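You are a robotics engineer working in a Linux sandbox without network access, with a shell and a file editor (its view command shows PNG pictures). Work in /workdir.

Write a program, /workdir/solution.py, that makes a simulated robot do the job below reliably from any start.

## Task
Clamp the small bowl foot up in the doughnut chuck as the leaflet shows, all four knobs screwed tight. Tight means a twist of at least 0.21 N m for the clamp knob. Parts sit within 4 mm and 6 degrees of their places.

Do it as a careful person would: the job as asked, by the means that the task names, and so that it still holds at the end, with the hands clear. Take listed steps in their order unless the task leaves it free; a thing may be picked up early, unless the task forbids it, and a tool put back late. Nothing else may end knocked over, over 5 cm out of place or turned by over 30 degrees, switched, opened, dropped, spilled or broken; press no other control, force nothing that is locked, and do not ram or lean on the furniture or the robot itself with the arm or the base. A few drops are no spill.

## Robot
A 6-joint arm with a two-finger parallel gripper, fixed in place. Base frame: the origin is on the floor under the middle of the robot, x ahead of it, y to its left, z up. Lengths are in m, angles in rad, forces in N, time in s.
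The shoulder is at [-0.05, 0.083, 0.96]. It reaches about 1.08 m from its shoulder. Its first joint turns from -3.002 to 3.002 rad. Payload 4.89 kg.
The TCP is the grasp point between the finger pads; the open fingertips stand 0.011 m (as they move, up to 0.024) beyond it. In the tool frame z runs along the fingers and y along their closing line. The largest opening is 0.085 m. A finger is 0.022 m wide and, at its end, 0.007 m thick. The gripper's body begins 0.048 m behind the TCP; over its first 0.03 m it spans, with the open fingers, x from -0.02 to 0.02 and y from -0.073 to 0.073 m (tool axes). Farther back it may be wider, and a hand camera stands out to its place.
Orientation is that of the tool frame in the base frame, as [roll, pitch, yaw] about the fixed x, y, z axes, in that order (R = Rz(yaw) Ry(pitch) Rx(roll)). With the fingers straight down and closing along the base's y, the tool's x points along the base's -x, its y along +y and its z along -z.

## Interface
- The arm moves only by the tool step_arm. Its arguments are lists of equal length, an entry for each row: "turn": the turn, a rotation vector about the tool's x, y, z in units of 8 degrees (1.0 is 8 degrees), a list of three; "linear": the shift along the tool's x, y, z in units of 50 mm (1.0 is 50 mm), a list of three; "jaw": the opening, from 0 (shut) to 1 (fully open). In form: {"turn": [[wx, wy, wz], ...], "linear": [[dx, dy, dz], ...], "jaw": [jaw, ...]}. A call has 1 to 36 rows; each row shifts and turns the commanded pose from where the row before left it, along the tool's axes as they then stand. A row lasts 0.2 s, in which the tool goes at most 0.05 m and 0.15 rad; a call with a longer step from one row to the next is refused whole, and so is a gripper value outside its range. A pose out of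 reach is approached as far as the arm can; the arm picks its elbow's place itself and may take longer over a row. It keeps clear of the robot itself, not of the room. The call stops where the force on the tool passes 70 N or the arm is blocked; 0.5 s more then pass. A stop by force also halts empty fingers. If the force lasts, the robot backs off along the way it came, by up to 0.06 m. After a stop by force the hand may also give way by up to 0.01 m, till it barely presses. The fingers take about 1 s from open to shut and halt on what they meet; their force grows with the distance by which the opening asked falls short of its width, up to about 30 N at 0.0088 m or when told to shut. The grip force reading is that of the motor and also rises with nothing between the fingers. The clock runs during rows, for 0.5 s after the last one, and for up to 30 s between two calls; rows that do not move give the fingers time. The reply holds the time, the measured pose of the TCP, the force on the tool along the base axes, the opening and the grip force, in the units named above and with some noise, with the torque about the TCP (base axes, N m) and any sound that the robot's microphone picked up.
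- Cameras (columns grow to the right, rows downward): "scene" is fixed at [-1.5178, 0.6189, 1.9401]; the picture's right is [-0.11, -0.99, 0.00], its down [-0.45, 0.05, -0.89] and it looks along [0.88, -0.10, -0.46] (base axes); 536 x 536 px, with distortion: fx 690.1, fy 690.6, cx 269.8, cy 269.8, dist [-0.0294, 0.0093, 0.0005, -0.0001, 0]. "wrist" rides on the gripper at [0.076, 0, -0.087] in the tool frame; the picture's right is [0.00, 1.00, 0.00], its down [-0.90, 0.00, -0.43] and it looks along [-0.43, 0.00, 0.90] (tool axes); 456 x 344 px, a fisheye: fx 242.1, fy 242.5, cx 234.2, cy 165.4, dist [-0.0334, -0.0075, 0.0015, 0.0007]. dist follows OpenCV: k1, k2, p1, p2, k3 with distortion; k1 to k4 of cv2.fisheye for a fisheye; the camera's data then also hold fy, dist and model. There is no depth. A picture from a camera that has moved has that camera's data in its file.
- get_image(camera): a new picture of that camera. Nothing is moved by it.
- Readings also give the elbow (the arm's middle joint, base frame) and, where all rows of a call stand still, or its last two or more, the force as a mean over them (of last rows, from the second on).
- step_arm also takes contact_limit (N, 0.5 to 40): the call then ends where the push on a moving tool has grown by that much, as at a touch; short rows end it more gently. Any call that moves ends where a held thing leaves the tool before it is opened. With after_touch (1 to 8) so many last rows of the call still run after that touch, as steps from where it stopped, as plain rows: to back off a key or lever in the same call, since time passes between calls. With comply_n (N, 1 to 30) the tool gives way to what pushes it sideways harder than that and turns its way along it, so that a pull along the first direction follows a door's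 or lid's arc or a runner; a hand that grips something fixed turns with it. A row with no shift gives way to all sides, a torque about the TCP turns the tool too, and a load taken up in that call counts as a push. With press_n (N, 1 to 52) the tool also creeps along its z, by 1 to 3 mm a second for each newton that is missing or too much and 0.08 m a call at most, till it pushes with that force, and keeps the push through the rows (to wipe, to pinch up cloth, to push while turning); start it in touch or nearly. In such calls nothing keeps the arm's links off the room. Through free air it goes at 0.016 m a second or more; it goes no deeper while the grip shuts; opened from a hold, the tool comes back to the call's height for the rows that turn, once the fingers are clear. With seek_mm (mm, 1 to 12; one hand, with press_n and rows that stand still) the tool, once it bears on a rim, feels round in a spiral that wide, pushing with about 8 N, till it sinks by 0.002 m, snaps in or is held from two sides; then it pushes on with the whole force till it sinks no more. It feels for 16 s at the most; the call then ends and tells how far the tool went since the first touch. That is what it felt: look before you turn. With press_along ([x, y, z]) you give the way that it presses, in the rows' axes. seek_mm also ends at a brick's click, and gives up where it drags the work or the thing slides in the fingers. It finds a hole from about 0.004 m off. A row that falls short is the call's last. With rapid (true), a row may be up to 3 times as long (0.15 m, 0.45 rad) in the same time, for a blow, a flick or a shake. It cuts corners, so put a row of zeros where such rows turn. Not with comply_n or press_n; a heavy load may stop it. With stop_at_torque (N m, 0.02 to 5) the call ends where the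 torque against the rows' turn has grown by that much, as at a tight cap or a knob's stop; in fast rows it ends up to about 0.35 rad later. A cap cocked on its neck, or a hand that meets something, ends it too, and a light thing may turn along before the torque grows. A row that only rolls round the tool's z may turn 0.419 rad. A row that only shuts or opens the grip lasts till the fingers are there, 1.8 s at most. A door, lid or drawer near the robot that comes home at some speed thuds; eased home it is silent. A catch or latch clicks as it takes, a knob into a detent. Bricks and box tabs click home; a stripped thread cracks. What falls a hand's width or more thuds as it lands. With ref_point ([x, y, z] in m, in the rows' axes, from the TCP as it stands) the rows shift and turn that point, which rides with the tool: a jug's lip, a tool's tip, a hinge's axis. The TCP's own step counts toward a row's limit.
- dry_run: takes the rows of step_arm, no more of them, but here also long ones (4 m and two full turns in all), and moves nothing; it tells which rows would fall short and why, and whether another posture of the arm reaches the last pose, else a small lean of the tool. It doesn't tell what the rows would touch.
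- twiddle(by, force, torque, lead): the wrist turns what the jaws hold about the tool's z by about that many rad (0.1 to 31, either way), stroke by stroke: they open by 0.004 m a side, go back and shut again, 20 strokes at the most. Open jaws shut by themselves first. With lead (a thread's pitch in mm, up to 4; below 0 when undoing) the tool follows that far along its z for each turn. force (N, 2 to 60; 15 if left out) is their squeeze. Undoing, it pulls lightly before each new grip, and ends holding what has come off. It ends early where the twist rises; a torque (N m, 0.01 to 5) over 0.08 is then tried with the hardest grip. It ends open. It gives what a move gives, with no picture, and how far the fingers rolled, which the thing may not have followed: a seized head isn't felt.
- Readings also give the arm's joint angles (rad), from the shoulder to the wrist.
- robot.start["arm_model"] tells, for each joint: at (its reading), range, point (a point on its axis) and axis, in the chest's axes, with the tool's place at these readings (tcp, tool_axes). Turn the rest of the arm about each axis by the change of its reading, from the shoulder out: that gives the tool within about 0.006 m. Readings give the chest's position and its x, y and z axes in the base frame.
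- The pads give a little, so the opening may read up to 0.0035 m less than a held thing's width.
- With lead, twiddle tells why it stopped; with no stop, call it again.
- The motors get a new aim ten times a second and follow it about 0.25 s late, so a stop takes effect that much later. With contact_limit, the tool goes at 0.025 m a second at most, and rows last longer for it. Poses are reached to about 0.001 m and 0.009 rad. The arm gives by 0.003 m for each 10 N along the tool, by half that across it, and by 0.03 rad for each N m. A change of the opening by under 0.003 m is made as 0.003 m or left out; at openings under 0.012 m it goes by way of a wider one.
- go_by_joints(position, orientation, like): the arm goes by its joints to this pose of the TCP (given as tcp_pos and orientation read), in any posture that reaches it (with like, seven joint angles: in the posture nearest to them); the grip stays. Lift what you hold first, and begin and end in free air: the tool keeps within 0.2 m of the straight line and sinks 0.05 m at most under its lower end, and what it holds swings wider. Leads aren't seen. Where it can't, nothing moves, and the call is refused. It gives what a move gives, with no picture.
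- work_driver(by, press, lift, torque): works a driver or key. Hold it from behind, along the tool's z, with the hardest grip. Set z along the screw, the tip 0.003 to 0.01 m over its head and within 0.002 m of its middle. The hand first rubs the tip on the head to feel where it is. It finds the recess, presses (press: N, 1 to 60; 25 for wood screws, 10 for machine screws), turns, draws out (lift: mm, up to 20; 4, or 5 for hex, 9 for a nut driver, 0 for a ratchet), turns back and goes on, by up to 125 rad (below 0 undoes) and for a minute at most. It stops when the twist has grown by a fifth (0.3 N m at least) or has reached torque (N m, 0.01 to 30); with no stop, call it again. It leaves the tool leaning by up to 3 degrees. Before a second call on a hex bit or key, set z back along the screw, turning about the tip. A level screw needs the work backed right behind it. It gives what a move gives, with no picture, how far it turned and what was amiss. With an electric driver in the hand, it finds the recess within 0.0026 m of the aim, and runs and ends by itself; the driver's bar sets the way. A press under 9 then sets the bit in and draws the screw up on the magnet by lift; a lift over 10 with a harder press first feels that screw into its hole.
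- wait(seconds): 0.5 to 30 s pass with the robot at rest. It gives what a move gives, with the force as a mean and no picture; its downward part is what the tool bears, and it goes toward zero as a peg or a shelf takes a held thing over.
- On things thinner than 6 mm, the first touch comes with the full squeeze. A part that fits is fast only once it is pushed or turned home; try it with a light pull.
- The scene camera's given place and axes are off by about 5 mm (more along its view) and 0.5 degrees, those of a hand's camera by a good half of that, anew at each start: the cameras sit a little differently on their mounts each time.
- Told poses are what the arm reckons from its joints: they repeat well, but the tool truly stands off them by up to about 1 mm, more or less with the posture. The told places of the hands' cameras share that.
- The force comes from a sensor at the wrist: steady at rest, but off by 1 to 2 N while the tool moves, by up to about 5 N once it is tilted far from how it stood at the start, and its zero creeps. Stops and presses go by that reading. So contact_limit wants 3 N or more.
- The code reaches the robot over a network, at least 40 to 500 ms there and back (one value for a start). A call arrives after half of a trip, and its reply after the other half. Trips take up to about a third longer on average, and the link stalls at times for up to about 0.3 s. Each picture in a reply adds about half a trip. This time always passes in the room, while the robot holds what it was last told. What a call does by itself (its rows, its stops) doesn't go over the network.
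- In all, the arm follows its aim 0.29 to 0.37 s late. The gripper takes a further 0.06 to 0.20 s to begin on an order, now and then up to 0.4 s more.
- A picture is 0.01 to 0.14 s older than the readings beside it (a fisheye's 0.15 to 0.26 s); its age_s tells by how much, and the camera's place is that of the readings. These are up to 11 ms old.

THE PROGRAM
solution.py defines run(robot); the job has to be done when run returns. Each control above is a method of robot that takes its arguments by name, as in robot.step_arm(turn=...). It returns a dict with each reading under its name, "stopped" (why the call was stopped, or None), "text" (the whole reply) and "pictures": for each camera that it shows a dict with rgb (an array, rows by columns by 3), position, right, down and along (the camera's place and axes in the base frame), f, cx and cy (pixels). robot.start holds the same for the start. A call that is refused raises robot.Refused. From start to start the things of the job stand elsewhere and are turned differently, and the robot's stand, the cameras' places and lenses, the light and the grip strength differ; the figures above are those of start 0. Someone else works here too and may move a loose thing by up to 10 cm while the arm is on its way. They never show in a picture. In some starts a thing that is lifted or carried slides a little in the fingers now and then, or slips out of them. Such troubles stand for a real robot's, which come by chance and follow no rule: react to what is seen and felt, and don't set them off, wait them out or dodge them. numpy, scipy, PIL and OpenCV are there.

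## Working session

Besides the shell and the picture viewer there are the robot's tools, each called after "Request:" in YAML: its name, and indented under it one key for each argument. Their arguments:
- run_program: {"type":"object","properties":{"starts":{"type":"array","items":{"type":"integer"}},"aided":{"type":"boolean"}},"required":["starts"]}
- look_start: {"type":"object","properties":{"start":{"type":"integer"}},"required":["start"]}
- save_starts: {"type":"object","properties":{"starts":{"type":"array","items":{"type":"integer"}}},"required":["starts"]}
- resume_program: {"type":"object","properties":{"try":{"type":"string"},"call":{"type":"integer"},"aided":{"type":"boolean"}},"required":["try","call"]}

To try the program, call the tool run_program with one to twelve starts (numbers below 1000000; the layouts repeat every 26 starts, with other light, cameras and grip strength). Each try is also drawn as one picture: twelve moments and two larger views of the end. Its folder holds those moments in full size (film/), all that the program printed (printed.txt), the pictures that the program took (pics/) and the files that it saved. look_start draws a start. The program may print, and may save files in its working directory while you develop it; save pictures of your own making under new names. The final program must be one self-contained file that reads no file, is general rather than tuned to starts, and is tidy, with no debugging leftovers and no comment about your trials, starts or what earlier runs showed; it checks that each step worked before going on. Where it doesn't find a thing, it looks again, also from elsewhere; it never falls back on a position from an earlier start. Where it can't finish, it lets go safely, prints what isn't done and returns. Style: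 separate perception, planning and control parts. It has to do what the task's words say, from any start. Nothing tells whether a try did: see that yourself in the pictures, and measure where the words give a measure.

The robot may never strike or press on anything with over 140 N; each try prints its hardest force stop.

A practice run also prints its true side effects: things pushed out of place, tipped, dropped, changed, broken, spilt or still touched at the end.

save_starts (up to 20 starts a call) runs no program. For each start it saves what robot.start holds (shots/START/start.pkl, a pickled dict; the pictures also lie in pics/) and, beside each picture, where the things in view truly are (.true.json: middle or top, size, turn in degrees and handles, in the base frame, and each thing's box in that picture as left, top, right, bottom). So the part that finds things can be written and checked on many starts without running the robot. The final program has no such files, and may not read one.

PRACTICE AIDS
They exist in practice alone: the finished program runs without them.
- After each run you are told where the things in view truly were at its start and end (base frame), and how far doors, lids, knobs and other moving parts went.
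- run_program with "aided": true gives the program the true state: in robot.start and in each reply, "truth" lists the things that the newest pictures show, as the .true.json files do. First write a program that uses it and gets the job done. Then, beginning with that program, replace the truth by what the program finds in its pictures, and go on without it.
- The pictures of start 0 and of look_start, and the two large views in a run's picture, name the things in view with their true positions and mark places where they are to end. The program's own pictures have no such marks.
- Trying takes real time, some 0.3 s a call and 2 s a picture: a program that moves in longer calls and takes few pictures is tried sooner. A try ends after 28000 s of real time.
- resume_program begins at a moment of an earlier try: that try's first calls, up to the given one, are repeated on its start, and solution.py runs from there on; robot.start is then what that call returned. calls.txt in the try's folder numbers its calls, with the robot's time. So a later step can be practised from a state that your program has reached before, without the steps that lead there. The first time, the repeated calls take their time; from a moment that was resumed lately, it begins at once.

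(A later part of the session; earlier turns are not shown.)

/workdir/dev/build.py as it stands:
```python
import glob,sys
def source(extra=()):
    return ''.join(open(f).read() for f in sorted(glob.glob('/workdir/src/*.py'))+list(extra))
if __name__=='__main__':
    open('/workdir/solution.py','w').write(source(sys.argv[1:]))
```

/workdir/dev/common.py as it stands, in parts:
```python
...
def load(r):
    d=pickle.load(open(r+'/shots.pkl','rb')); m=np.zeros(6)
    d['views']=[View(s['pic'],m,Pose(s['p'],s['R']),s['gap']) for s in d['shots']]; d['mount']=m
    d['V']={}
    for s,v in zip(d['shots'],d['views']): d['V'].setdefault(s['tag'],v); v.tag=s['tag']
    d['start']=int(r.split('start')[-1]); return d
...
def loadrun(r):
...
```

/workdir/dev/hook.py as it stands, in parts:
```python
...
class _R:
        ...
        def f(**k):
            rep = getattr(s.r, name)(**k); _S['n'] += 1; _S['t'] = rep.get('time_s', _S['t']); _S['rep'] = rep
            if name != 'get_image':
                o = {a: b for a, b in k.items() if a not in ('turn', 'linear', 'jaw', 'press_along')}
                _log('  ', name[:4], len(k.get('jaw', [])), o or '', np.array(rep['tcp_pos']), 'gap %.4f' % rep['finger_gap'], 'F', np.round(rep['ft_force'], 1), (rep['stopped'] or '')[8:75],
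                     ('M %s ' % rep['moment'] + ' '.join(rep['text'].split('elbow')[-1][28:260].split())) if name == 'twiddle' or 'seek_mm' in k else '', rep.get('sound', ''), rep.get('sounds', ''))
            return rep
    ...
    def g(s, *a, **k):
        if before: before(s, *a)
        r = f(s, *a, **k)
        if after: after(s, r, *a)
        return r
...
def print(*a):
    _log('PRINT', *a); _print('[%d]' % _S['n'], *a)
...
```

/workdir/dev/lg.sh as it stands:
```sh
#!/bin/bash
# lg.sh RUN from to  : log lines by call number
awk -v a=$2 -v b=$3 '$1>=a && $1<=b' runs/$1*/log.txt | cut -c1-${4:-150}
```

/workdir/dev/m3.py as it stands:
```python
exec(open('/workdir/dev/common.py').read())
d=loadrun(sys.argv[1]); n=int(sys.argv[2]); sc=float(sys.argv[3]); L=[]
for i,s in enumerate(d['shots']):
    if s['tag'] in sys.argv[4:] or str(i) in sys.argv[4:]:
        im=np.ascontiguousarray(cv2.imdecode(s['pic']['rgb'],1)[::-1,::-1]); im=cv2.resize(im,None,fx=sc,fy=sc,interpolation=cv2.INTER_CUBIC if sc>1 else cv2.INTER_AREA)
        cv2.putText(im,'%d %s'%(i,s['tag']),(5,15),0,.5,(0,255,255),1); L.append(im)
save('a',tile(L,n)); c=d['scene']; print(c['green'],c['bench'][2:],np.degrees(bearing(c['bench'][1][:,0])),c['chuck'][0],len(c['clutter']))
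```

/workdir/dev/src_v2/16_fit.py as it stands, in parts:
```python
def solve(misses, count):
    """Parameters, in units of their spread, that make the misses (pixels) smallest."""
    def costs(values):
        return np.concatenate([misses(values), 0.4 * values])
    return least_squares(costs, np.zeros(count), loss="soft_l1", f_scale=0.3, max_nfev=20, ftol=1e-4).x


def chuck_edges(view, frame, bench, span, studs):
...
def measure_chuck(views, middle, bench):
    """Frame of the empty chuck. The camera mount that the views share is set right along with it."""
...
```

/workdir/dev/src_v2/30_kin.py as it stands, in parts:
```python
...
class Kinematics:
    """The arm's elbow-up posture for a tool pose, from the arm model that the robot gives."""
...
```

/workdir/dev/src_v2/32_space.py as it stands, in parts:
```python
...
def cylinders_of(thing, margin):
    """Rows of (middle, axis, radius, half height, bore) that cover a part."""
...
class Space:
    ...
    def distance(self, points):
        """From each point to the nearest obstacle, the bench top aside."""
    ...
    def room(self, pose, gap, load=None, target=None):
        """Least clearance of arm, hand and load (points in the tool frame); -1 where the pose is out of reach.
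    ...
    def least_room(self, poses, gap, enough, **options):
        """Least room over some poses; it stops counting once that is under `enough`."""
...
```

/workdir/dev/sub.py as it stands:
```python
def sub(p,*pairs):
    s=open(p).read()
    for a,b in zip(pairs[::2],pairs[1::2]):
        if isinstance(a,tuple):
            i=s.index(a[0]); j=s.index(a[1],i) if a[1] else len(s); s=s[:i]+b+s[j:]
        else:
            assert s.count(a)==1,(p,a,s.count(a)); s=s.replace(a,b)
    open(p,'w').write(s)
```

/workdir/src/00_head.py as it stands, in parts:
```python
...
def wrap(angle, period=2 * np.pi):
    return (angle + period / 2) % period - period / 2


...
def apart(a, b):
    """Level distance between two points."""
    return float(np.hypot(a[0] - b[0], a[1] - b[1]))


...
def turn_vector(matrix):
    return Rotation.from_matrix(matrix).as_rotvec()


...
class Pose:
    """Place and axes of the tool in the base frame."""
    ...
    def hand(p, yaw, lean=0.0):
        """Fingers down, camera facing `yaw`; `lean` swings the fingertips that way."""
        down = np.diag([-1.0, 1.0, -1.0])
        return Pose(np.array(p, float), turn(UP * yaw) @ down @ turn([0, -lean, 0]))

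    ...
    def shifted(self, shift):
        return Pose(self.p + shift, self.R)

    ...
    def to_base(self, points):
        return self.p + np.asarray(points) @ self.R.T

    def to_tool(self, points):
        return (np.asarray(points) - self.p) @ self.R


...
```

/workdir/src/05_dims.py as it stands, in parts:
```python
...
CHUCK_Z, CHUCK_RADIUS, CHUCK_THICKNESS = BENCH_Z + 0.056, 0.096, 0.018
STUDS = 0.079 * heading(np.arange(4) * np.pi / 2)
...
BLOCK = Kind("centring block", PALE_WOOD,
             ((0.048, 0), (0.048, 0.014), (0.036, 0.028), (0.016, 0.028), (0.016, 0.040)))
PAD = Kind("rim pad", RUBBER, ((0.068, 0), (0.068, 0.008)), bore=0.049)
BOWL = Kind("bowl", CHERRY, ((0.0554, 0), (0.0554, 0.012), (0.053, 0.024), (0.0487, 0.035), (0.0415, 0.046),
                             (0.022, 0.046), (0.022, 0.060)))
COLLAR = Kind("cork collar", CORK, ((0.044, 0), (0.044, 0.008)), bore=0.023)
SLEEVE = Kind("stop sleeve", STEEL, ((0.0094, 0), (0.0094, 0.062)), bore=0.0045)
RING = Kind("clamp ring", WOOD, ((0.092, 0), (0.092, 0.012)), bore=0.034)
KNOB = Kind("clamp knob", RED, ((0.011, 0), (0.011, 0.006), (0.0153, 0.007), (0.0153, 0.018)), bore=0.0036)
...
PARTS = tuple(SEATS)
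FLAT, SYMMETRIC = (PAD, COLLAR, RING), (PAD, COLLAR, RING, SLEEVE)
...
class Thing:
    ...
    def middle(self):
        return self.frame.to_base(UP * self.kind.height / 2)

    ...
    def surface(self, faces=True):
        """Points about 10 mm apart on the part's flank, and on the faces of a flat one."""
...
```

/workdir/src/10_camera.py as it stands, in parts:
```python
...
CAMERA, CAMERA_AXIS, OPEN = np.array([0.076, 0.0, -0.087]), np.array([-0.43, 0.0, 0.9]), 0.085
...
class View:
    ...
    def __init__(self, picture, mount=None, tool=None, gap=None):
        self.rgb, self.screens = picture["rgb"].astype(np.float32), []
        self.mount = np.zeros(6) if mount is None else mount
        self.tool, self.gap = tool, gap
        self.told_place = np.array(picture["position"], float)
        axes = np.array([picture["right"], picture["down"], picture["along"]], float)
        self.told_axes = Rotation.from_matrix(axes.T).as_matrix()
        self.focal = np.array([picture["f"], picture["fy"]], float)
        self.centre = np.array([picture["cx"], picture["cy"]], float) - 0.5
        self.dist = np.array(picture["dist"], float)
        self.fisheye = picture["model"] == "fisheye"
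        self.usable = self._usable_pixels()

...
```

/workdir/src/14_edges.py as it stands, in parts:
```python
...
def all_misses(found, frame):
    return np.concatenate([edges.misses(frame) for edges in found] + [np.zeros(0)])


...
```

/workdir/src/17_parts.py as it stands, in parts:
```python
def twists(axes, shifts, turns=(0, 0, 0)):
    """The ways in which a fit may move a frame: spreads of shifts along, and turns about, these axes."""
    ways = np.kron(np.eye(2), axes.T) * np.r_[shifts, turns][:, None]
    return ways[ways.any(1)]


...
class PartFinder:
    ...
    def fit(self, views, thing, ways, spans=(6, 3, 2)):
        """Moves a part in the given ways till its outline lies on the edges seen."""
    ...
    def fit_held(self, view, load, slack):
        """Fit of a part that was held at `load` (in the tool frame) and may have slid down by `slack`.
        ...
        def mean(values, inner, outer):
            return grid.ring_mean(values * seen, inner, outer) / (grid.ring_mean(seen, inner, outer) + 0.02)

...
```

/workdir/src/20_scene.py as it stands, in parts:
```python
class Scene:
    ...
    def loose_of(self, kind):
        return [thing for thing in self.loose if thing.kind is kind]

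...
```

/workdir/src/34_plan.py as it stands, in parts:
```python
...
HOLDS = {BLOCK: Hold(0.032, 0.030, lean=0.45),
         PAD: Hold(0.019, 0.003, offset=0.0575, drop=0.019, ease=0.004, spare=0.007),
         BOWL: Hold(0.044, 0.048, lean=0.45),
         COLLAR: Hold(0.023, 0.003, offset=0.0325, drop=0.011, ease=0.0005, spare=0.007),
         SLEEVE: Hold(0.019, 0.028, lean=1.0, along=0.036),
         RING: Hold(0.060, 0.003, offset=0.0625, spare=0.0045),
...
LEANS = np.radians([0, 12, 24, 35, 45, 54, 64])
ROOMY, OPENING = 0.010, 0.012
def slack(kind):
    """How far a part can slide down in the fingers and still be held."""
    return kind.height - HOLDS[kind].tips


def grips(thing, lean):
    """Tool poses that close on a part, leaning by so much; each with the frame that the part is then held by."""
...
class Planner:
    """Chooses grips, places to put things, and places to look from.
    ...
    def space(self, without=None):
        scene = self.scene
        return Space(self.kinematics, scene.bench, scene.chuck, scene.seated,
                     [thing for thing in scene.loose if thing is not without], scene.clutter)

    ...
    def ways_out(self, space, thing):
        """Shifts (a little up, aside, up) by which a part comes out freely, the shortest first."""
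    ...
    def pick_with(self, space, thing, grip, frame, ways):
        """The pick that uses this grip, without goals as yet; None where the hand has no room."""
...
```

```bash
cd /workdir && dev/lg.sh 025_start88 183 192; dev/lg.sh 025_start95 28 37;  dev/lg.sh 025_start88 25 34; grep -h "TAKE" runs/025_start96/log.txt | cut -c1-120
```

```text
183  514.1    step 3  [ 0.6368 -0.644   0.8603] gap 0.0308 F [-0.1 -1.4  0.6]    
184  518.6    step 18 {'contact_limit': 6} [ 0.6403 -0.6299  0.7909] gap 0.0308 F [-0.1 -1.1  0.2]    
185  520.5    step 3  [ 0.6403 -0.6299  0.7911] gap 0.0188 F [-0.6 -1.1  0.7]    
186  522.5    step 6 {'contact_limit': 15} [ 0.6404 -0.6301  0.8116] gap 0.0188 F [-0.7 -1.1 -0.7]    
187  524.5    step 5  [ 0.6404 -0.6299  0.8615] gap 0.0188 F [-0.2 -0.2 -0.5]    
188  524.5 LOOK 45 check_load
188  524.5 HELD stop sleeve moved [-0.1  2.3  0.3] hits 23 share 0.82 tilt 0.3 yaw -0.1 fit-true [1.4 0.9 0.1] tilt 0 yaw -94.0
188  524.5 PRINT Trying again: no clear way for the arm.
189  532.6    step 19  [ 0.5614 -0.65    0.8444] gap 0.0188 F [-1.6 -0.6  0.6]    
190  536.5    step 24 {'contact_limit': 4.0} [ 0.5613 -0.6499  0.7913] gap 0.0188 F [-1.2 -0.8  0.2] in row 16: the force on the tool changed by as mu
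191  538.2    step 3  [ 0.5613 -0.6498  0.7913] gap 0.0308 F [-1.3 -0.5 -0.5]    
192  541.9    step 14 {'contact_limit': 10} [ 0.5607 -0.6498  0.8438] gap 0.0308 F [-1.1 -0.3 -0.2]    
192  541.9 TAKE stop sleeve [ 0.015 -0.165  0.031] tilt 0 lean 0 yaw -1 seats True cost -0.0055
 28   68.8    step 12  [0.8049 0.1985 0.865 ] gap 0.0440 F [-0.1  0.   0.7]    
 29   68.8 LOOK 9 take
 29   68.8 ADJ [ 1.5 -0.   0. ] fit-true [-0.1  1.   0. ] tilt 0 yaw -167.0
 30   70.5    step 3  [0.8065 0.199  0.8653] gap 0.0440 F [-0.3 -0.1  0.6]    
 31   74.8    step 18 {'contact_limit': 6} [0.8191 0.206  0.7966] gap 0.0440 F [-0.7 -0.4  0.9]    
 32   76.4    step 3  [0.8192 0.2058 0.7965] gap 0.0316 F [ 0.  -0.5  0.4]    
 33   78.3    step 6 {'contact_limit': 15} [0.8189 0.2058 0.8165] gap 0.0316 F [-0.5  0.2 -0.9]    
 34   79.9    step 5  [0.8192 0.2059 0.8668] gap 0.0316 F [-0.3 -0.3 -1.5]    
 35   79.9 LOOK 10 check_load
 35   79.9 HELD centring block moved [-0.2  0.5  1.4] hits 30 share 0.97 tilt 3.9 yaw 0.4 fit-true [ 0.1  0.8 -0. ] tilt 0 yaw -163.0
 36   82.2    step 18  [0.7479 0.2893 0.937 ] gap 0.0000 F [-0.1  0.1 -0.2] in row 5: the held thing left the tool; the commanded pose is now t   
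 36   82.2 PRINT Trying again: the part left the fingers.
 37   90.1    step 36  [0.7551 0.2986 0.9507] gap 0.0000 F [-0.2 -0.1  0.6]    
 25   59.3    step 19 {'contact_limit': 4.0} [ 0.6786 -0.3462  0.7683] gap 0.0319 F [-0.4 -0.7  0.9] in row 11: the force on the tool changed by as mu
 26   61.2    step 3  [ 0.6786 -0.3462  0.7683] gap 0.0435 F [-0.5 -0.3  0.5]    
 27   63.9    step 9 {'contact_limit': 10} [ 0.6782 -0.346   0.8006] gap 0.0435 F [-0.4  0.3  0.4]    
 27   63.9 TAKE centring block [ 0.047 -0.18   0.02 ] tilt 0 lean 0 yaw -1 seats True cost -0.0031
 28   73.0    step 25  [ 0.5669 -0.6756  0.864 ] gap 0.0435 F [-0.6 -0.2  0. ]    
 29   73.0 LOOK 9 take
 29   73.0 ADJ [ 0.5 -0.2  0. ] fit-true [1.4 0.5 0. ] tilt 0 yaw -132.0
 30   75.1    step 3  [ 0.5669 -0.6756  0.8641] gap 0.0435 F [-0.4 -0.1  0.1]    
 31   79.6    step 18 {'contact_limit': 6} [ 0.5677 -0.676   0.7941] gap 0.0435 F [-0.3  0.4  0.8]    
 32   81.5    step 3  [ 0.5676 -0.6761  0.7944] gap 0.0319 F [-1.2 -0.3  1.3]    
 33   83.5    step 6 {'contact_limit': 15} [ 0.5677 -0.6755  0.8137] gap 0.0000 F [-0.7  0.4 -0.1] in row 6: the held thing left the tool; the command
 33   83.5 PRINT Trying again: the part left the fingers.
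 34   88.2    step 19  [ 0.5702 -0.6702  0.9509] gap 0.0000 F [-2.   0.8  0.7]    
 14   30.6 TAKE centring block [ 0.026 -0.147  0.02 ] tilt 0 lean 0 yaw -0 seats True cost -0.0031
 30   79.9 TAKE rim pad [0.112 0.446 0.004] tilt 0 lean 0 yaw -0 seats True cost -0.0052
 48  127.0 TAKE bowl [-0.144 -0.082  0.03 ] tilt 0 lean 0 yaw -0 seats True cost -0.0018
 65  169.6 TAKE cork collar [-0.044  0.478  0.004] tilt 0 lean 0 yaw -0 seats True cost -0.0052
 82  210.9 TAKE stop sleeve [ 0.007 -0.277  0.031] tilt 0 lean 0 yaw -0 seats True cost -0.0056
 97  256.6 TAKE stop sleeve [ 0.082 -0.26   0.031] tilt 0 lean 0 yaw -0 seats True cost -0.0056
113  301.7 TAKE stop sleeve [-0.054 -0.318  0.031] tilt 0 lean 12 yaw -30 seats True cost -0.0008
```

```bash
cd /workdir && export OMP_NUM_THREADS=1 OPENBLAS_NUM_THREADS=1 && dev/lg.sh 025_start88 152 159; dev/lg.sh 025_start88 171 178; cat > dev/p2.py <<'E'
exec(open('/workdir/dev/common.py').read())
d=loadrun(sys.argv[1]); S=d['sc'](int(sys.argv[2])); K=Kinematics(d['model']); kind=[k for k in PARTS if sys.argv[3] in k.name][-1]
B=S.bench; print(B.low,B.high,B.cards,[(np.round(B.frame.to_tool(c[0])[:2],3),round(c[1],3),round(c[2],3)) for c in S.clutter if B.frame.to_tool(c[0])[1]<.6])
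P=Planner(K,S)
for t in S.loose_of(kind):
    print(np.round(B.frame.to_tool(t.middle),3),'dist',np.linalg.norm(t.middle-K.shoulder)); sp=P.space(t); print(' ways',len(P.ways_out(sp,t)), 'own room %.4f'%sp.distance(t.surface()).min())
    w=HOLDS[kind].width; tg=np.array(cylinders_of(t,0))
    for lean in LEANS:
        G=list(grips(t,lean)); r=[sp.room(g,w+OPENING,target=tg) for g,f in G]; i=int(np.argmax(r))
        r2=[sp.least_room([g.shifted(-b*g.R[:,2]) for b in (0,.015,.035,.07)],w+OPENING,-9,target=tg) for g,f in G]; P.least=-.002
        pk=[P.pick_with(sp,t,g,f,P.ways_out(sp,t)) for g,f in G if sp.room(g,w+OPENING,target=tg)>-.002]
        print('  lean %.0f best %.4f with backing %.4f yaw %.0f picks %d'%(np.degrees(lean),r[i],max(r2),np.degrees(wrap(G[i][0].yaw-B.yaw)),sum(p is not None for p in pk)))
E
python3 dev/p2.py 025_start96 -1 sleeve; python3 dev/m3.py 025_start96 3 1.2 1 2 33
```

```text
152  413.8 LOOK 38 check_load
152  413.8 HELD stop sleeve moved [-0.2  3.2 -1. ] hits 18 share 0.55 tilt 0.1 yaw 60.1 fit-true [1.3 2.5 1.5] tilt 0 yaw -8.0
153  415.7    step 3  [ 0.652  -0.4304  0.9745] gap 0.0188 F [ 0.  -0.2  0.6]    
154  419.1    step 34 {'contact_limit': 4} [ 0.6521 -0.4306  0.9311] gap 0.0188 F [-0.9  0.4  1.7] in row 13: the force on the tool changed by as much
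155  420.4    step 23 {'contact_limit': 6} [ 0.6519 -0.4296  0.9303] gap 0.0188 F [-0.1 -0.3  0.2] in row 3: the force on the tool changed by as much 
155  420.4 LOWER False 83.6 mm
156  429.1    step 2 {'press_n': 8, 'seek_mm': 4} [ 0.6518 -0.4292  0.8499] gap 0.0188 F [-0.8  0.   1.6]  M [0.04, -0.07, 0.03] ints allow a turn abo
157  430.5    step 3 {'contact_limit': 4} [ 0.6517 -0.4291  0.8478] gap 0.0188 F [0.6 0.  2.2] in row 3: the force on the tool changed by as much as w
157  430.5 LOWER True 1.1 mm
158  432.4    step 3  [ 0.6517 -0.4291  0.8478] gap 0.0308 F [0.2 0.3 1.5]    
159  439.6    step 32 {'contact_limit': 10} [ 0.6518 -0.4303  0.9721] gap 0.0308 F [-0.3  0.   1.2]    
171  469.0 LOOK 42 check_load
171  469.0 HELD stop sleeve moved [-0.2  0.9 -0.5] hits 22 share 0.67 tilt 0.3 yaw 135.1 fit-true [-1.5  0.7  0.6] tilt 0 yaw 99.0
172  470.9    step 3  [ 0.6523 -0.6044  0.9693] gap 0.0188 F [ 0.5 -1.2 -0.2]    
173  474.1    step 33 {'contact_limit': 4} [ 0.6518 -0.6042  0.9277] gap 0.0188 F [ 0.9 -1.6  1.4] in row 13: the force on the tool changed by as much
174  475.5    step 23 {'contact_limit': 6} [ 0.6503 -0.6045  0.9254] gap 0.0188 F [-1.4 -1.7 -1. ] in row 3: the force on the tool changed by as much 
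174  475.5 LOWER False 82.5 mm
175  488.4    step 2 {'press_n': 8, 'seek_mm': 4} [ 0.6499 -0.6044  0.8509] gap 0.0188 F [-6.2  1.5  2.3]  M [0.19, 0.08, 0.2] joints allow a turn abo
176  490.1    step 4 {'contact_limit': 4} [ 0.6502 -0.6045  0.8437] gap 0.0188 F [-2.7 -0.4  1.6] in row 4: the force on the tool changed by as much a
176  490.1 LOWER True 0.8 mm
177  491.8    step 3  [ 0.6521 -0.6044  0.8437] gap 0.0308 F [ 0.9 -1.4  0.4]    
178  499.0    step 32 {'contact_limit': 10} [ 0.6519 -0.6042  0.97  ] gap 0.0308 F [ 0.8 -1.8  0.2]    
[-0.195 -0.39 ] [0.27   0.9861] [(np.float64(0.13999999999999999), np.float64(-0.16999999999999998), np.float64(0.26500000000000007)), (np.float64(0.14499999999999977), np.float64(0.645), np.float64(0.95))] [(array([-0.175, -0.153]), 0.012, 0.041)]
[ 0.174 -0.193  0.031] dist 0.9473623762118683
 ways 5 own room 0.0101
  lean 0 best -1.0000 with backing -1.0000 yaw -45 picks 0
  lean 12 best -0.0026 with backing -0.0026 yaw 45 picks 0
  lean 24 best -0.0021 with backing -0.0057 yaw 45 picks 0
  lean 35 best -0.0044 with backing -0.0044 yaw 30 picks 0
  lean 45 best -0.0039 with backing -0.0092 yaw 30 picks 0
  lean 54 best -0.0078 with backing -0.0082 yaw 30 picks 0
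  lean 64 best -0.0049 with backing -0.0049 yaw -45 picks 0
[-0.0041 -0.1643  4.644 ] (array([-0.195, -0.39 ]), array([0.27  , 0.9861]), [(np.float64(0.13999999999999999), np.float64(-0.16999999999999998), np.float64(0.26500000000000007)), (np.float64(0.14499999999999977), np.float64(0.645), np.float64(0.95))]) 45.14986350757558 [0.6554 0.3764 0.7959] 8
```

View /workdir/view/a.png

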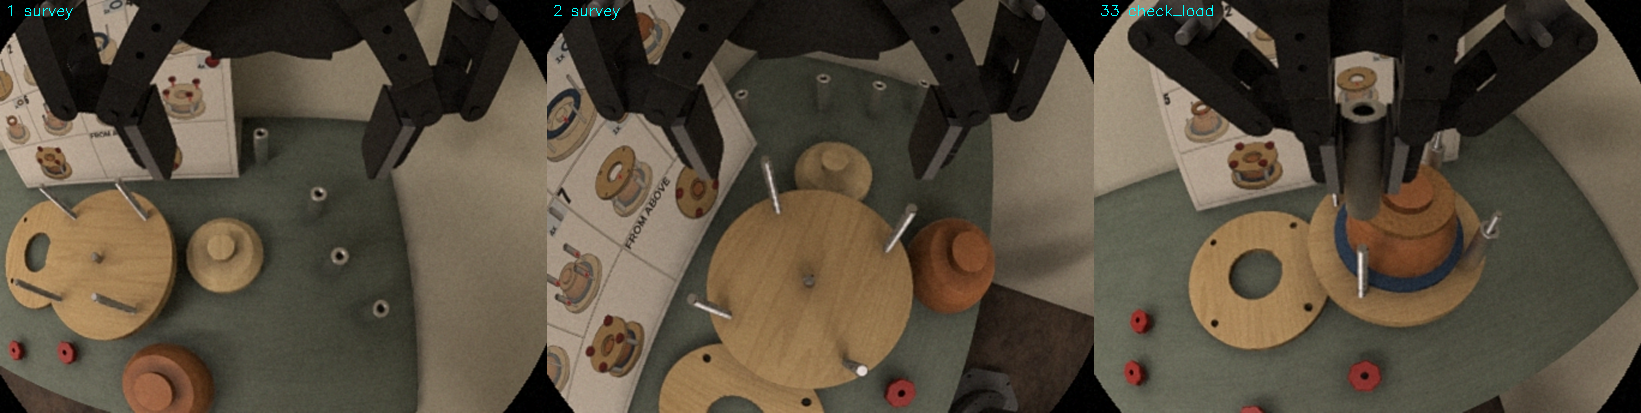

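```bash
cd /workdir && export OMP_NUM_THREADS=1 OPENBLAS_NUM_THREADS=1 && cat > dev/t25.py <<'E'
exec(open('/workdir/dev/common.py').read())
for r in sorted(glob.glob('/workdir/runs/02[2-9]_*')):
    d=loadrun(r.split('/')[-1])
    if not d['scene']: continue
    B=d['sc'](-1).bench; T=[t for s in d['shots'] for t in s['truth'] or [] if 'chuck leaflet' in t['name']]
    if T:
        t=T[0]; c=B.frame.to_tool(t['centre']); w=max(t['size'])/2
        print(r[-2:],t['size'],t['tilt'],'x %.3f edges %.3f %.3f'%(c[0],c[1]-w,c[1]+w),np.round(B.cards[0],3),np.round(B.low,3),np.round(B.high[0],3))
E
python3 dev/t25.py | head -24; grep -h "HELD stop" runs/025_*/log.txt | cut -c17-120 | sed 's/stop sleeve//; s/tilt.*fit-true//; s/tilt.*//' | paste - - | head -24
```

```text
52 [0.42, 0.121, 0.295] 0 x 0.201 edges -0.161 0.259 [-0.43  -0.375 -0.07 ] [-0.45  -0.395] 0.27
53 [0.42, 0.121, 0.295] 0 x 0.202 edges -0.163 0.257 [ 0.14 -0.17  0.26] [-0.2   -0.395] 0.27
54 [0.42, 0.121, 0.295] 0 x 0.199 edges -0.192 0.228 [-0.435 -0.375 -0.075] [-0.45 -0.39] 0.27
55 [0.42, 0.121, 0.295] 0 x 0.202 edges -0.159 0.261 [ 0.143 -0.17   0.27 ] [-0.2   -0.395] 0.27
56 [0.42, 0.121, 0.295] 0 x 0.201 edges -0.160 0.260 [ 0.14  -0.165  0.27 ] [-0.2  -0.39] 0.265
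57 [0.42, 0.121, 0.295] 0 x 0.206 edges -0.160 0.260 [ 0.145 -0.17   0.27 ] [-0.2   -0.395] 0.27
58 [0.42, 0.121, 0.295] 0 x 0.203 edges -0.161 0.259 [ 0.145 -0.17   0.27 ] [-0.2   -0.395] 0.27
59 [0.42, 0.121, 0.295] 0 x 0.198 edges -0.101 0.319 [ 0.135 -0.11   0.32 ] [-0.2   -0.395] 0.27
60 [0.42, 0.121, 0.295] 0 x 0.202 edges -0.161 0.259 [ 0.14  -0.17   0.265] [-0.2   -0.395] 0.27
61 [0.42, 0.121, 0.295] 0 x 0.204 edges -0.161 0.259 [ 0.14  -0.175  0.265] [-0.2   -0.395] 0.27
 moved [ 0.   2.9 -0. ] hits 23 share 0.77  [ 1.4  1.7 -0.5] 	 moved [-0.  -0.3  0.2] hits 19 share 0.63  [ 1.7  0.9 -0.3] 
 moved [-0.   2.8 -0.2] hits 15 share 0.47  [ 1.8  0.6 -0.3] 	 moved [-0.2  3.2 -1. ] hits 18 share 0.55  [1.3 2.5 1.5] 
 moved [-0.2  0.4 -0.5] hits 19 share 0.51  [0.6 0.1 0.5] 	 moved [-0.2  0.9 -0.5] hits 22 share 0.67  [-1.5  0.7  0.6] 
 moved [-0.1  2.3  0.3] hits 23 share 0.82  [1.4 0.9 0.1] 	 moved [ 0.   2.5 -0.7] hits 18 share 0.58  [1.4 1.8 0.8] 
 moved [ 0.  -0.4 -0.7] hits 13 share 0.42  [0.5 1.6 1.1] 	 moved [ 0.  -0.1 -0.6] hits 21 share 0.70  [-0.1 -1.1 -0.1] 
 moved [ 0.   0.2 13.7] hits 7 share 0.19  [  0.2  -0.3 -13. ] 	 moved [ 0.4 -0.6  2. ] hits 22 share 0.63  [-0.3 -1.4 -0. ] 
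 moved [0.  0.9 0.2] hits 13 share 0.39  [ 0.4 -1.1  0.3] 	 moved [-0.5 -0.6 -1.1] hits 14 share 0.40  [ 0.6 -1.   0.8] 
 moved [-0.2  0.8 -0.5] hits 14 share 0.39  [-0.   0.4  0.3] 	 moved [-0.2 -0.5 -0.7] hits 21 share 0.62  [-0.  -2.   0.5] 
 moved [0.  0.1 0.2] hits 20 share 0.59  [ 0.4 -1.1 -0.2] 	 moved [ 0.   0.9 -0.3] hits 22 share 0.69  [-0.   0.7  0.6] 
 moved [ 0.  -0.8 -0.4] hits 16 share 0.55  [0.5 0.6 0. ] 	 moved [-0.   0.8 -0.2] hits 17 share 0.55  [-0.6  1.6  0.4] 
 moved [-0.2  0.6 -0.8] hits 12 share 0.36  [-1.3  0.4  0.6] 	 moved [-0.3  1.2 -0.6] hits 23 share 0.66  [-0.5  0.8  0.5] 
 moved [0.1 0.  0.2] hits 16 share 0.46  [-1.5  0.5  0.6] 	 moved [-0.1  0.6 -0.2] hits 20 share 0.56  [ 0.3  1.  -0.1] 
 moved [-0.   1.6  0.3] hits 21 share 0.70  [-0.9  1.6 -0.4] 	 moved [ 0.  -0.3 -0. ] hits 22 share 0.69  [-0.3  1.5 -0.5] 
 moved [ 0.   1.7 -0.1] hits 20 share 0.62  [-1.1  1.2  0.3] 	 moved [ 0.   0.2 -0.2] hits 22 share 0.73  [-1.1  0.6 -0.2] 
 moved [ 0.   1.3 -0. ] hits 23 share 0.74  [-0.8  0.7  0.1] 	 moved [ 0.  -0.1 -0.7] hits 20 share 0.62  [-1.6  0.2  0.1] 
 moved [-0.   0.6 -0.2] hits 17 share 0.53  [-1.3  1.1  0.5] 	 moved [-0.1  1.  -0.6] hits 18 share 0.58  [-1.   1.4  0.5] Traceback (most recent call last):
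  File "/workdir/dev/t25.py", line 3, in <module>
    d=loadrun(r.split('/')[-1])
  File "<string>", line 39, in loadrun
TypeError: 'NoneType' object is not subscriptable
```

```bash
cd /workdir && export OMP_NUM_THREADS=1 OPENBLAS_NUM_THREADS=1 && cat > dev/t26.py <<'E'
exec(open('/workdir/dev/common.py').read())
WORD={BLOCK:'block',PAD:'pad',BOWL:'bowl',COLLAR:'collar',SLEEVE:'stop sleeve',RING:'clamp ring',KNOB:'clamp knob'}
for r in sorted(glob.glob('/workdir/runs/025_*')+glob.glob('/workdir/runs/023_start5[89]')):
    d=loadrun(r.split('/')[-1]); R={}
    for i,s in enumerate(d['shots']):
        if s['tag']!='check_load': continue
        v=d['view'](i); k=v.load.kind
        if k in FLAT: continue
        m=d['finder'].fit_held(v,v.load,slack(k)); T=[np.array(t['centre']) for t in v.truth if WORD[k] in t['name']]
        t=min(T,key=lambda t:np.linalg.norm(t-m.thing.middle))
        R.setdefault(k.name[-6:],[]).append('%.1f/%.1f/%.1f%s'%(v.load.middle[1]*1000,v.tool.to_tool(m.thing.middle)[1]*1000,v.tool.to_tool(t)[1]*1000,'' if m.good else '?'))
    print(r[-2:])
    for k in R: print('  ',k,' '.join(R[k]))
E
python3 dev/t26.py
```

```text
58
   p knob 0.4/-0.6/0.2 0.7/-0.7/-0.4 -0.6/-0.4/0.1 0.5/-0.7/0.4 -0.6/-0.6/0.1 -0.4/-0.7/-0.2 -0.7/-0.7/0.2 -0.1/-0.5/0.3 -0.5/-0.6/-0.2
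    block -0.2/-0.1/0.1 -0.0/-0.9/-0.2
   bowl 0.3/-0.5/0.1 -0.5/-0.7/-0.3
   sleeve 0.3/-0.0/-0.2 -0.0/0.2/-0.0? 0.5/-0.9/0.7 -0.9/-0.6/0.3? 0.9/-0.6/-0.1 -0.6/0.1/0.5? -1.0/-0.5/-0.5 -0.5/-0.2/-0.1
59
   p knob 0.2/1.6/-0.3 0.1/1.6/0.3 1.6/1.8/0.5 0.7/1.5/0.4 1.6/1.1/0.3 0.9/1.5/0.3 1.6/1.2/-0.4 -1.1/1.5/0.5 1.3/1.5/0.1
    block 0.4/1.0/-0.2 0.9/1.6/0.2
   bowl -0.3/1.4/0.7 1.4/1.4/0.5
   sleeve -0.1/1.5/0.1 1.5/1.2/0.1 0.1/1.4/0.2? 0.1/1.5/-0.3 -0.1/0.3/1.0 0.3/1.7/-0.6? -0.1/2.3/0.7 2.3/2.1/0.1?
88
   p knob 0.1/1.8/-0.1 0.2/2.1/0.1 2.1/1.7/0.1 0.6/1.7/-0.2 1.7/1.9/0.4 -0.2/1.6/0.5 1.6/1.7/-0.0 -0.2/1.8/0.1 1.8/1.9/-0.1
    block 0.6/1.7/0.2 1.7/2.0/0.4
   bowl 0.4/2.6/0.6 2.6/2.0/0.3
   sleeve -0.9/2.0/-0.2 2.0/1.7/0.0 -0.8/2.1/0.5? -0.8/2.5/-0.3 0.5/0.9/0.4 0.9/1.9/0.3 -0.7/1.6/0.4 -0.4/2.1/-0.2 2.1/1.7/0.0?
93
    block -0.2/-0.9/0.6 -0.2/-0.4/-0.1 -0.4/-0.2/0.6
   bowl 0.0/-0.2/0.5 -0.2/-0.3/0.6
   sleeve -0.1/-0.2/0.5 -0.2/0.0/0.3? -0.3/-1.0/0.3 -1.0/-0.0/1.0? 0.4/-0.2/0.6? 0.4/1.2/0.9? -0.8/-1.3/0.5 -1.3/-1.2/-0.0
   p knob -0.5/-0.4/0.2 -0.4/-0.4/0.4 0.2/-0.1/0.5 -0.1/-0.2/0.5 0.0/-0.1/0.4 -0.1/-0.4/0.8 0.0/-0.2/0.1 -0.2/-0.2/-0.1
95
    block 0.4/1.3/-0.0 0.5/1.1/0.4 -0.0/0.5/0.4 0.5/0.6/-0.0
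   bowl 0.0/1.0/-0.1 1.0/0.8/0.6
   sleeve -0.2/0.8/0.2 0.8/-0.1/0.3? 0.5/1.3/-0.4? 0.5/1.1/-0.1? 0.3/1.5/0.7 1.5/1.5/0.1? 0.8/1.4/0.3 -0.3/1.3/-0.5 1.3/1.0/-0.5
   p knob -0.3/0.4/-0.1 0.4/0.6/0.0 0.5/0.3/-0.3 0.3/0.6/0.4 0.3/0.4/-0.1 0.4/0.6/0.2 -0.2/0.4/-0.1 0.4/0.5/-0.0
96
    block 0.5/1.0/-0.5 1.0/1.2/0.4
   bowl 0.1/1.0/0.5 1.0/0.9/-0.4
   sleeve -0.4/1.3/-0.3 1.3/1.5/0.4 -0.2/1.1/0.1 1.1/1.1/-0.4 0.7/1.3/-0.1? 0.7/1.6/-0.0
```

```bash
cd /workdir && export OMP_NUM_THREADS=1 OPENBLAS_NUM_THREADS=1 && cat > dev/t27.py <<'E'
exec(open('/workdir/dev/common.py').read())
WORD={BLOCK:'block',PAD:'pad',BOWL:'bowl',COLLAR:'collar',SLEEVE:'stop sleeve',RING:'clamp ring',KNOB:'clamp knob'}
GOOD=[r.split('/')[-1] for r in sorted(glob.glob('/workdir/runs/025_*')+glob.glob('/workdir/runs/023_start5[6789]')+glob.glob('/workdir/runs/023_start6[03]')+glob.glob('/workdir/runs/022_start5[35]'))]
def bias(d):
    R={'held':[],'hover':[]}
    for i,s in enumerate(d['shots']):
        if s['tag']=='check_load':
            v=d['view'](i); k=v.load.kind
            if k is SLEEVE: continue
            things=[Thing(k,v.tool@v.load.frame)]; key='held'
        elif s['tag']=='take':
            v=d['view'](i); L=d['sc'](i).loose; things=[min(L,key=lambda t:apart(t.middle,v.tool.p))]; key='hover'
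        else: continue
        for th in things:
            T=[np.array(t['centre']) for t in v.truth if WORD[th.kind] in t['name']]
            if not T: continue
            t=min(T,key=lambda t:np.linalg.norm(t-th.middle))
            if np.linalg.norm(t-th.middle)>.005: continue
            th=Thing(th.kind,th.frame.shifted(t-th.middle))
            m=d['finder'].fit([v],th,twists(np.eye(3),(.005,.005,0)))
            if m.good: R[key].append((m.thing.middle-t)@v.tool.R*1000)
    return {k:np.median(x,0)[:2] for k,x in R.items()}
if __name__=='__main__':
  for r in GOOD:
    d=loadrun(r); b=bias(d); T=[t['centre'] for t in d['shots'][-1]['truth'] if 'collar' in t['name']]
    print(r[-2:],'held',np.round(b['held'],1),'hover',np.round(b['hover'],1),'mount',np.round(d['mount']*1000,1))
E
python3 dev/t27.py
```

```text
53 held [-0.7  1.3] hover [-0.6  1.3] mount [ 1.4 -1.1 -0.9  0.5 -0.5 -0.2]
55 held [-1.  -0.9] hover [-0.9 -1.1] mount [ 2.1  0.7  5.5 -0.1 -5.  -0.2]
56 held [-1.2  0.3] hover [-1.2  0.3] mount [-2.2 -0.6  4.6  1.  -5.7  3. ]
57 held [-0.1  0.5] hover [-0.2  0.6] mount [-0.  -1.3 -3.1  0.8  1.7  1.4]
58 held [ 0.3 -0.5] hover [ 0.2 -0.7] mount [-1.3 -0.1 -3.3  1.6  0.2  1.6]
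59 held [0.4 1. ] hover [0.7 1.2] mount [ 0.7  0.8  5.1  3.  -2.5 -7.3]
60 held [-1.2 -0.2] hover [-1.3 -0. ] mount [ 3.3 -2.7 -2.9  2.  -4.8  6.7]
numpy/_core/fromnumeric.py:3860: RuntimeWarning: Mean of empty slice.
  return _methods._mean(a, axis=axis, dtype=dtype,
numpy/_core/_methods.py:144: RuntimeWarning: invalid value encountered in scalar divide
  ret = ret.dtype.type(ret / rcount)
Traceback (most recent call last):
  File "/workdir/dev/t27.py", line 25, in <module>
    d=loadrun(r); b=bias(d); T=[t['centre'] for t in d['shots'][-1]['truth'] if 'collar' in t['name']]
                    ~~~~^^^
  File "/workdir/dev/t27.py", line 22, in bias
    return {k:np.median(x,0)[:2] for k,x in R.items()}
              ~~~~~~~~~~~~~~^^^^
IndexError: invalid index to scalar variable.
```

```bash
cd /workdir && export OMP_NUM_THREADS=1 OPENBLAS_NUM_THREADS=1 && sed -i "s/glob.glob('\/workdir\/runs\/023_start6\[03\]')/glob.glob('\/workdir\/runs\/023_start60')/" dev/t27.py && cat > dev/t28.py <<'E'
__name__='x'; exec(open('/workdir/dev/t27.py').read())
for r in GOOD[int(sys.argv[1])::2]:
    d=loadrun(r); V=[d['view'](i) for i in range(1,6)]; c=d['scene']['chuck'][0]; out=[]
    for v in V: v.screens=[]
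    for name,idx in (('all',range(5)),('mid',(1,2,3))):
        try: f=measure_chuck([V[i] for i in idx],c,d['finder'].bench)
        except Trouble: out.append(name+' fail'); continue
        b=bias(d); res=[np.round(np.linalg.lstsq(np.eye(2),solve(lambda x:all_misses(chuck_edges(v,f,d['finder'].bench,2,True),f.shifted(np.r_[x*.003,0])),2)*3,rcond=None)[0],1) for v in V] if name=='all' else ''
        out.append('%s held %s hover %s z %.1f'%(name,np.round(b['held'],1),np.round(b['hover'],1),(f.p[2]-CHUCK_Z)*1000)+' '+' '.join(map(str,res)))
    print(r[-2:],' | '.join(out),flush=True)
E
(python3 dev/t28.py 0 > /tmp/a.txt 2>&1 & python3 dev/t28.py 1 > /tmp/b.txt 2>&1; wait; cat /tmp/a.txt /tmp/b.txt)
```

```text
53 all held [-0.7  1.3] hover [-0.6  1.4] z -0.0 [-0.2  0.4] [-0.1 -0.1] [0.  0.1] [-0.  -0.1] [ 0.5 -0.3] | mid held [-0.7  1.5] hover [-0.6  1.4] z -0.1 
56 all held [-1.2  0.3] hover [-1.2  0.3] z 0.1 [-0.3  0.4] [-0.  0.] [ 0.2 -0. ] [-0. -0.] [ 0.3 -0.2] | mid held [-1.3 -0.1] hover [-1.2  0.1] z 0.0 
58 all held [ 0.3 -0.5] hover [ 0.2 -0.6] z -0.0 [-0.3  0.5] [-0. -0.] [0. 0.] [0. 0.] [ 0.3 -0.3] | mid held [ 0.3 -0.6] hover [ 0.1 -0.7] z -0.0 
60 all held [-1.2 -0.2] hover [-1.3 -0. ] z 0.0 [-0.2  0.4] [ 0. -0.] [-0.1  0.1] [0.1 0. ] [ 0. -0.] | mid held [-1.3 -0.1] hover [-1.3  0.2] z -0.0 
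93 all held [ 0.8 -0.7] hover [ 0.3 -0.7] z 0.1 [-0.2  0.4] [-0.1 -0.1] [0. 0.] [-0. -0.] [ 0. -0.] | mid held [ 0.7 -0.6] hover [ 0.4 -0.6] z 0.1 
96 all held [0.6 1. ] hover [0.6 0.8] z -0.1 [-0.2  0.3] [-0.  -0.1] [-0.1  0.2] [ 0. -0.] [ 0.3 -0.2] | mid held [0.4 1.2] hover [0.4 1. ] z -0.1 
55 all held [-0.9 -0.9] hover [-0.9 -1.1] z 0.0 [-0.3  0.4] [-0.1 -0.1] [0.1 0.1] [-0.  -0.1] [ 0.3 -0.3] | mid held [-1.  -1.1] hover [-0.9 -1.1] z -0.0 
57 all held [-0.1  0.5] hover [-0.2  0.6] z -0.1 [-0.3  0.4] [-0.1 -0. ] [0.1 0.1] [-0.  -0.1] [ 0.3 -0.3] | mid held [-0.2  0.4] hover [-0.2  0.5] z -0.1 
59 all held [0.4 1. ] hover [0.7 1.2] z 0.0 [-0.3  0.5] [-0.1 -0.1] [-0.   0.2] [ 0.  -0.1] [ 0.2 -0.2] | mid held [0.4 0.8] hover [0.6 1.1] z 0.0 
88 all held [-0.3  1.6] hover [-0.4  1.7] z 0.0 [0.4 0.3] [-0.  0.] [ 0.1 -0. ] [ 0. -0.] [-0.1 -0. ] | mid held [-0.2  1.5] hover [-0.5  1.5] z 0.0 
95 all held [-0.5  0.5] hover [-0.5  0.7] z -0.0 [-0.3  0.5] [0. 0.] [ 0.1 -0.1] [-0.  0.] [ 0.2 -0.1] | mid held [-0.5  0.3] hover [-0.4  0.5] z -0.0 
```

```bash
cd /workdir && export OMP_NUM_THREADS=1 OPENBLAS_NUM_THREADS=1 && cat > dev/t29.py <<'E'
__name__='x'; exec(open('/workdir/dev/t27.py').read())
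for r in GOOD:
    d=loadrun(r); S=d['sc'](-1); c=S.chuck.p
    T=np.array(list({tuple(t['centre']) for s in d['shots'][-12:] for t in s['truth'] if ('knob' in t['name'] or 'sleeve' in t['name'] or 'ring' in t['name'].split()) and t['centre'][2]>.82 and t['centre'][2]<.885}))
    P=np.r_[S.chuck.to_base(STUDS),[c]]; E=[min(P-t,key=lambda e:np.hypot(*e[:2]))[:2] for t in T]; e=np.median([x for x in E if np.hypot(*x)<.004],0)
    R=Pose.hand(c,S.bench.yaw).R
    rel=[d['view'](i).tool.to_tool(d['view'](i).told_place) for i in (1,2,4,10,20)]
    rows=[]
    for i,s in enumerate(d['shots']):
        if s['tag']=='check_load':
            v=d['view'](i); k=v.load.kind; yaw=np.degrees(wrap(v.tool.yaw-S.bench.yaw))
            if abs(yaw)>40 and k is not SLEEVE:
                m=d['finder'].fit_held(v,v.load,slack(k)); t=min([np.array(t['centre']) for t in v.truth if WORD[k] in t['name']],key=lambda t:np.linalg.norm(t-m.thing.middle))
                rows.append('%s yaw %.0f y %.1f/%.1f'%(k.name[-4:],yaw,v.tool.to_tool(m.thing.middle)[1]*1000,v.tool.to_tool(t)[1]*1000))
    print(r[-2:],'chuck bias in tool axes',np.round(np.r_[e,0]@R*1000,1)[:2],'cam rel spread %.2f'%(np.ptp(rel,axis=0).max()*1000),rows[:3])
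E
python3 dev/t29.py
```

```text
53 chuck bias in tool axes [-0.7  1. ] cam rel spread 1.56 []
55 chuck bias in tool axes [-0.6 -1.7] cam rel spread 1.21 []
56 chuck bias in tool axes [-1.   0.1] cam rel spread 1.36 []
57 chuck bias in tool axes [-0.   1.1] cam rel spread 1.79 []
58 chuck bias in tool axes [ 0.8 -0.7] cam rel spread 1.72 ['knob yaw -45 y -0.6/0.2']
59 chuck bias in tool axes [0.9 0.6] cam rel spread 1.88 ['lock yaw 75 y 1.0/-0.2']
60 chuck bias in tool axes [-1.   0.1] cam rel spread 1.42 []
88 chuck bias in tool axes [-0.1  1.5] cam rel spread 2.18 [' pad yaw 59 y 58.8/58.6']
93 chuck bias in tool axes [ 1.2 -0.9] cam rel spread 2.42 []
95 chuck bias in tool axes [-0.5  1.1] cam rel spread 1.99 [' pad yaw -45 y 59.2/57.8']
96 chuck bias in tool axes [0.2 0.7] cam rel spread 1.92 []
```

```bash
cd /workdir && export OMP_NUM_THREADS=1 OPENBLAS_NUM_THREADS=1 && cat > dev/t30.py <<'E'
__name__='x'; exec(open('/workdir/dev/t27.py').read())
for r in GOOD[-5:]:
    d=loadrun(r); S=d['sc'](-1); A=[];b=[];rot=[]
    for s in d['shots']:
        t=Pose(s['p'],s['R']); p=s['pic']; A.append(np.c_[np.eye(3),t.R.T]); b.append(t.to_tool(p['position']))
        ax=Rotation.from_matrix(np.array([p['right'],p['down'],p['along']]).T).as_matrix(); rot.append(t.R.T@ax)
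    x=np.linalg.lstsq(np.concatenate(A),np.concatenate(b),rcond=1e-3)[0]; res=(np.concatenate(A)@x-np.concatenate(b)).reshape(-1,3)
    rv=np.array([turn_vector(q@rot[3].T) for q in rot])
    print(r[-2:],np.round(x[:3]*1000,1),'e',np.round(x[3:]@Pose.hand([0,0,0],S.bench.yaw).R*1000,1),'res',np.round(res.std(0)*1000,2),'raw',np.round(np.std(b,0)*1000,2),'rot std',np.round(rv.std(0)*1000,2))
print(np.round(np.array(b)[:12]*1000,1)); print(np.round(rv[:12]*1000,1)); print(d['shots'][3]['pic']['position'],d['shots'][3]['p'],d['shots'][3]['pic']['along'])
E
python3 dev/t30.py
```

```text
60 [ 76.4   0.1 -87.4] e [-0.9 -0.2  0.6] res [0.13 0.15 0.18] raw [0.24 0.33 0.19] rot std [0.94 0.91 0.51]
88 [ 76.3  -0.  -86.5] e [-0.2  1.1 -0.3] res [0.15 0.18 0.15] raw [0.56 0.43 0.2 ] rot std [0.8  0.84 0.61]
93 [ 76.4   0.1 -86.7] e [ 1.1  0.1 -0. ] res [0.16 0.16 0.19] raw [0.4  0.48 0.23] rot std [0.96 0.76 0.62]
95 [ 76.3  -0.  -86.7] e [-0.9  0.7 -0.1] res [0.13 0.2  0.15] raw [0.47 0.44 0.18] rot std [0.71 0.74 0.78]
96 [ 77.2  -0.3 -85.9] e [-0.   1.1 -0.5] res [0.14 0.14 0.15] raw [0.3  0.22 0.15] rot std [0.69 0.48 0.55]
[[ 77.6   0.8 -86.4]
 [ 77.    0.8 -86.5]
 [ 78.3   0.  -86.3]
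 [ 77.3   0.9 -86.5]
 [ 76.3   0.1 -86.2]
 [ 77.3   0.9 -86.3]
 [ 76.9   0.6 -86.7]
 [ 77.    0.6 -86.5]
 [ 77.3   0.6 -86.5]
 [ 77.2   0.9 -86.5]
 [ 77.2   1.  -86.6]
 [ 77.3   0.7 -86.2]]
[[ 0.4 -1.5  0.7]
 [ 1.8 -1.  -0. ]
 [ 1.  -2.1 -1.2]
 [ 0.   0.   0. ]
 [ 0.8 -1.1  0. ]
 [-0.1 -1.1  0.6]
 [ 1.  -0.6  0.9]
 [ 0.1 -0.7  0.7]
 [-0.2 -0.8  0.6]
 [ 0.4 -0.9  0.4]
 [ 0.6 -1.1  0.7]
 [ 1.  -1.3  0.8]]
[0.6162 0.3369 1.026 ] [0.6715 0.3911 0.9397] [ 0.3042  0.3055 -0.9023]
```

```bash
cd /workdir && export OMP_NUM_THREADS=1 OPENBLAS_NUM_THREADS=1 && python3 - <<'E'
exec(open('dev/sub.py').read())
sub('src/10_camera.py','''        self.told_place = np.array(picture["position"], float)
''','''        # Taken from the tool's pose, a hand camera's place agrees best with where the fingers are.
        self.told_place = np.array(picture["position"], float) if tool is None else tool.to_base(CAMERA)
''')
E
cat > dev/t28.py <<'E'
__name__='x'; exec(open('/workdir/dev/t27.py').read())
for r in GOOD[int(sys.argv[1])::2]:
    d=loadrun(r); V=[d['view'](i) for i in range(1,6)]; c=d['scene']['chuck'][0]; S=d['sc'](-1)
    for v in V: v.screens=[]
    f=measure_chuck(V,c,d['finder'].bench); b=bias(d); c=f.p
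    res=[np.round(solve(lambda x:all_misses(chuck_edges(v,f,d['finder'].bench,2,True),f.shifted(np.r_[x*.003,0])),2)*3,1) for v in V]
    T=np.array(list({tuple(t['centre']) for s in d['shots'][-12:] for t in s['truth'] if ('knob' in t['name'] or 'sleeve' in t['name'] or 'ring' in t['name'].split()) and t['centre'][2]>.82 and t['centre'][2]<.885}))
    P=np.r_[f.to_base(STUDS),[c]]; E=[min(P-t,key=lambda e:np.hypot(*e[:2]))[:2] for t in T]; e=np.mean([x for x in E if np.hypot(*x)<.004],0)
    Y=[]
    for i,s in enumerate(d['shots']):
        if s['tag']=='check_load' and s['load'] and PARTS[s['load'][0]] not in FLAT:
            v=d['view'](i); m=d['finder'].fit_held(v,v.load,slack(v.load.kind)); Y+=[v.tool.to_tool(m.thing.middle)[1]*1000]*m.good
    print(r[-2:],'held',np.round(b['held'],1),'hover',np.round(b['hover'],1),'chuck',np.round(e*1000,1),'y %.1f+-%.1f'%(np.mean(Y),np.std(Y)),*res,flush=True)
E
(python3 dev/t28.py 0 > /tmp/a.txt 2>&1 & python3 dev/t28.py 1 > /tmp/b.txt 2>&1; wait; cat /tmp/a.txt /tmp/b.txt)
```

```text
53 held [0.3 1.7] hover [0.4 1.3] chuck [-1.2  0.7] y 0.9+-0.2 [-0.3  0.5] [-0.1 -0.1] [0.  0.2] [ 0.  -0.1] [ 0.2 -0.2]
56 held [-0.5  0.5] hover [-0.5  0.5] chuck [-0.2  0.3] y 0.8+-0.1 [-0.3  0.6] [ 0.1 -0. ] [-0.2  0. ] [0.1 0.1] [ 0.3 -0.2]
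58 held [0.2 0.2] hover [-0.   0.1] chuck [-0.8  0.2] y 0.3+-0.1 [-0.1  0.3] [-0.1 -0. ] [ 0.1 -0.1] [-0.1 -0.1] [ 0.1 -0.1]
60 held [-0.6 -0. ] hover [-0.6  0. ] chuck [-0.1  0.4] y 0.4+-0.2 [-0.1  0.2] [0.1 0. ] [-0.1  0. ] [0.1 0.1] [-0.1  0. ]
93 held [-0.5 -0.8] hover [-0.7 -0.7] chuck [ 1.1 -0.7] y -0.5+-0.2 [-0.3  0.4] [-0. -0.] [0.2 0. ] [-0. -0.] [-0.1 -0.2]
96 held [ 0.9 -0.2] hover [ 0.6 -0.2] chuck [-0.2 -0.4] y 0.1+-0.2 [-0.2  0.3] [0.1 0. ] [-0.   0.1] [0.  0.1] [ 0.3 -0.3]
55 held [-0.3 -0.7] hover [-0.3 -0.7] chuck [ 0.6 -0.6] y -0.3+-0.1 [-0.3  0.4] [0. 0.] [-0.1 -0. ] [0.  0.1] [ 0.3 -0.1]
57 held [ 0.4 -0.3] hover [ 0.2 -0.3] chuck [-0.1 -0.3] y -0.0+-0.1 [-0.3  0.4] [-0.1 -0.1] [0.1 0.3] [ 0.  -0.1] [ 0.3 -0.3]
59 held [-0.1  0. ] hover [0.1 0.4] chuck [-0.1 -0. ] y 0.5+-0.2 [-0.2  0.2] [ 0.1 -0.1] [-0.2  0.3] [0.1 0.1] [-0.  -0.1]
88 held [-0.2  0.7] hover [-0.2  0.7] chuck [0.2 0.3] y 1.0+-0.3 [0.4 0.2] [-0.2  0.1] [0.2 0.2] [ 0.  -0.1] [0.1 0.1]
95 held [ 0.5 -0.2] hover [ 0.6 -0.3] chuck [-0.6 -0.3] y 0.0+-0.2 [-0.5  0.9] [-0.  -0.1] [0.  0.1] [0. 0.] [ 0.2 -0.2]
```

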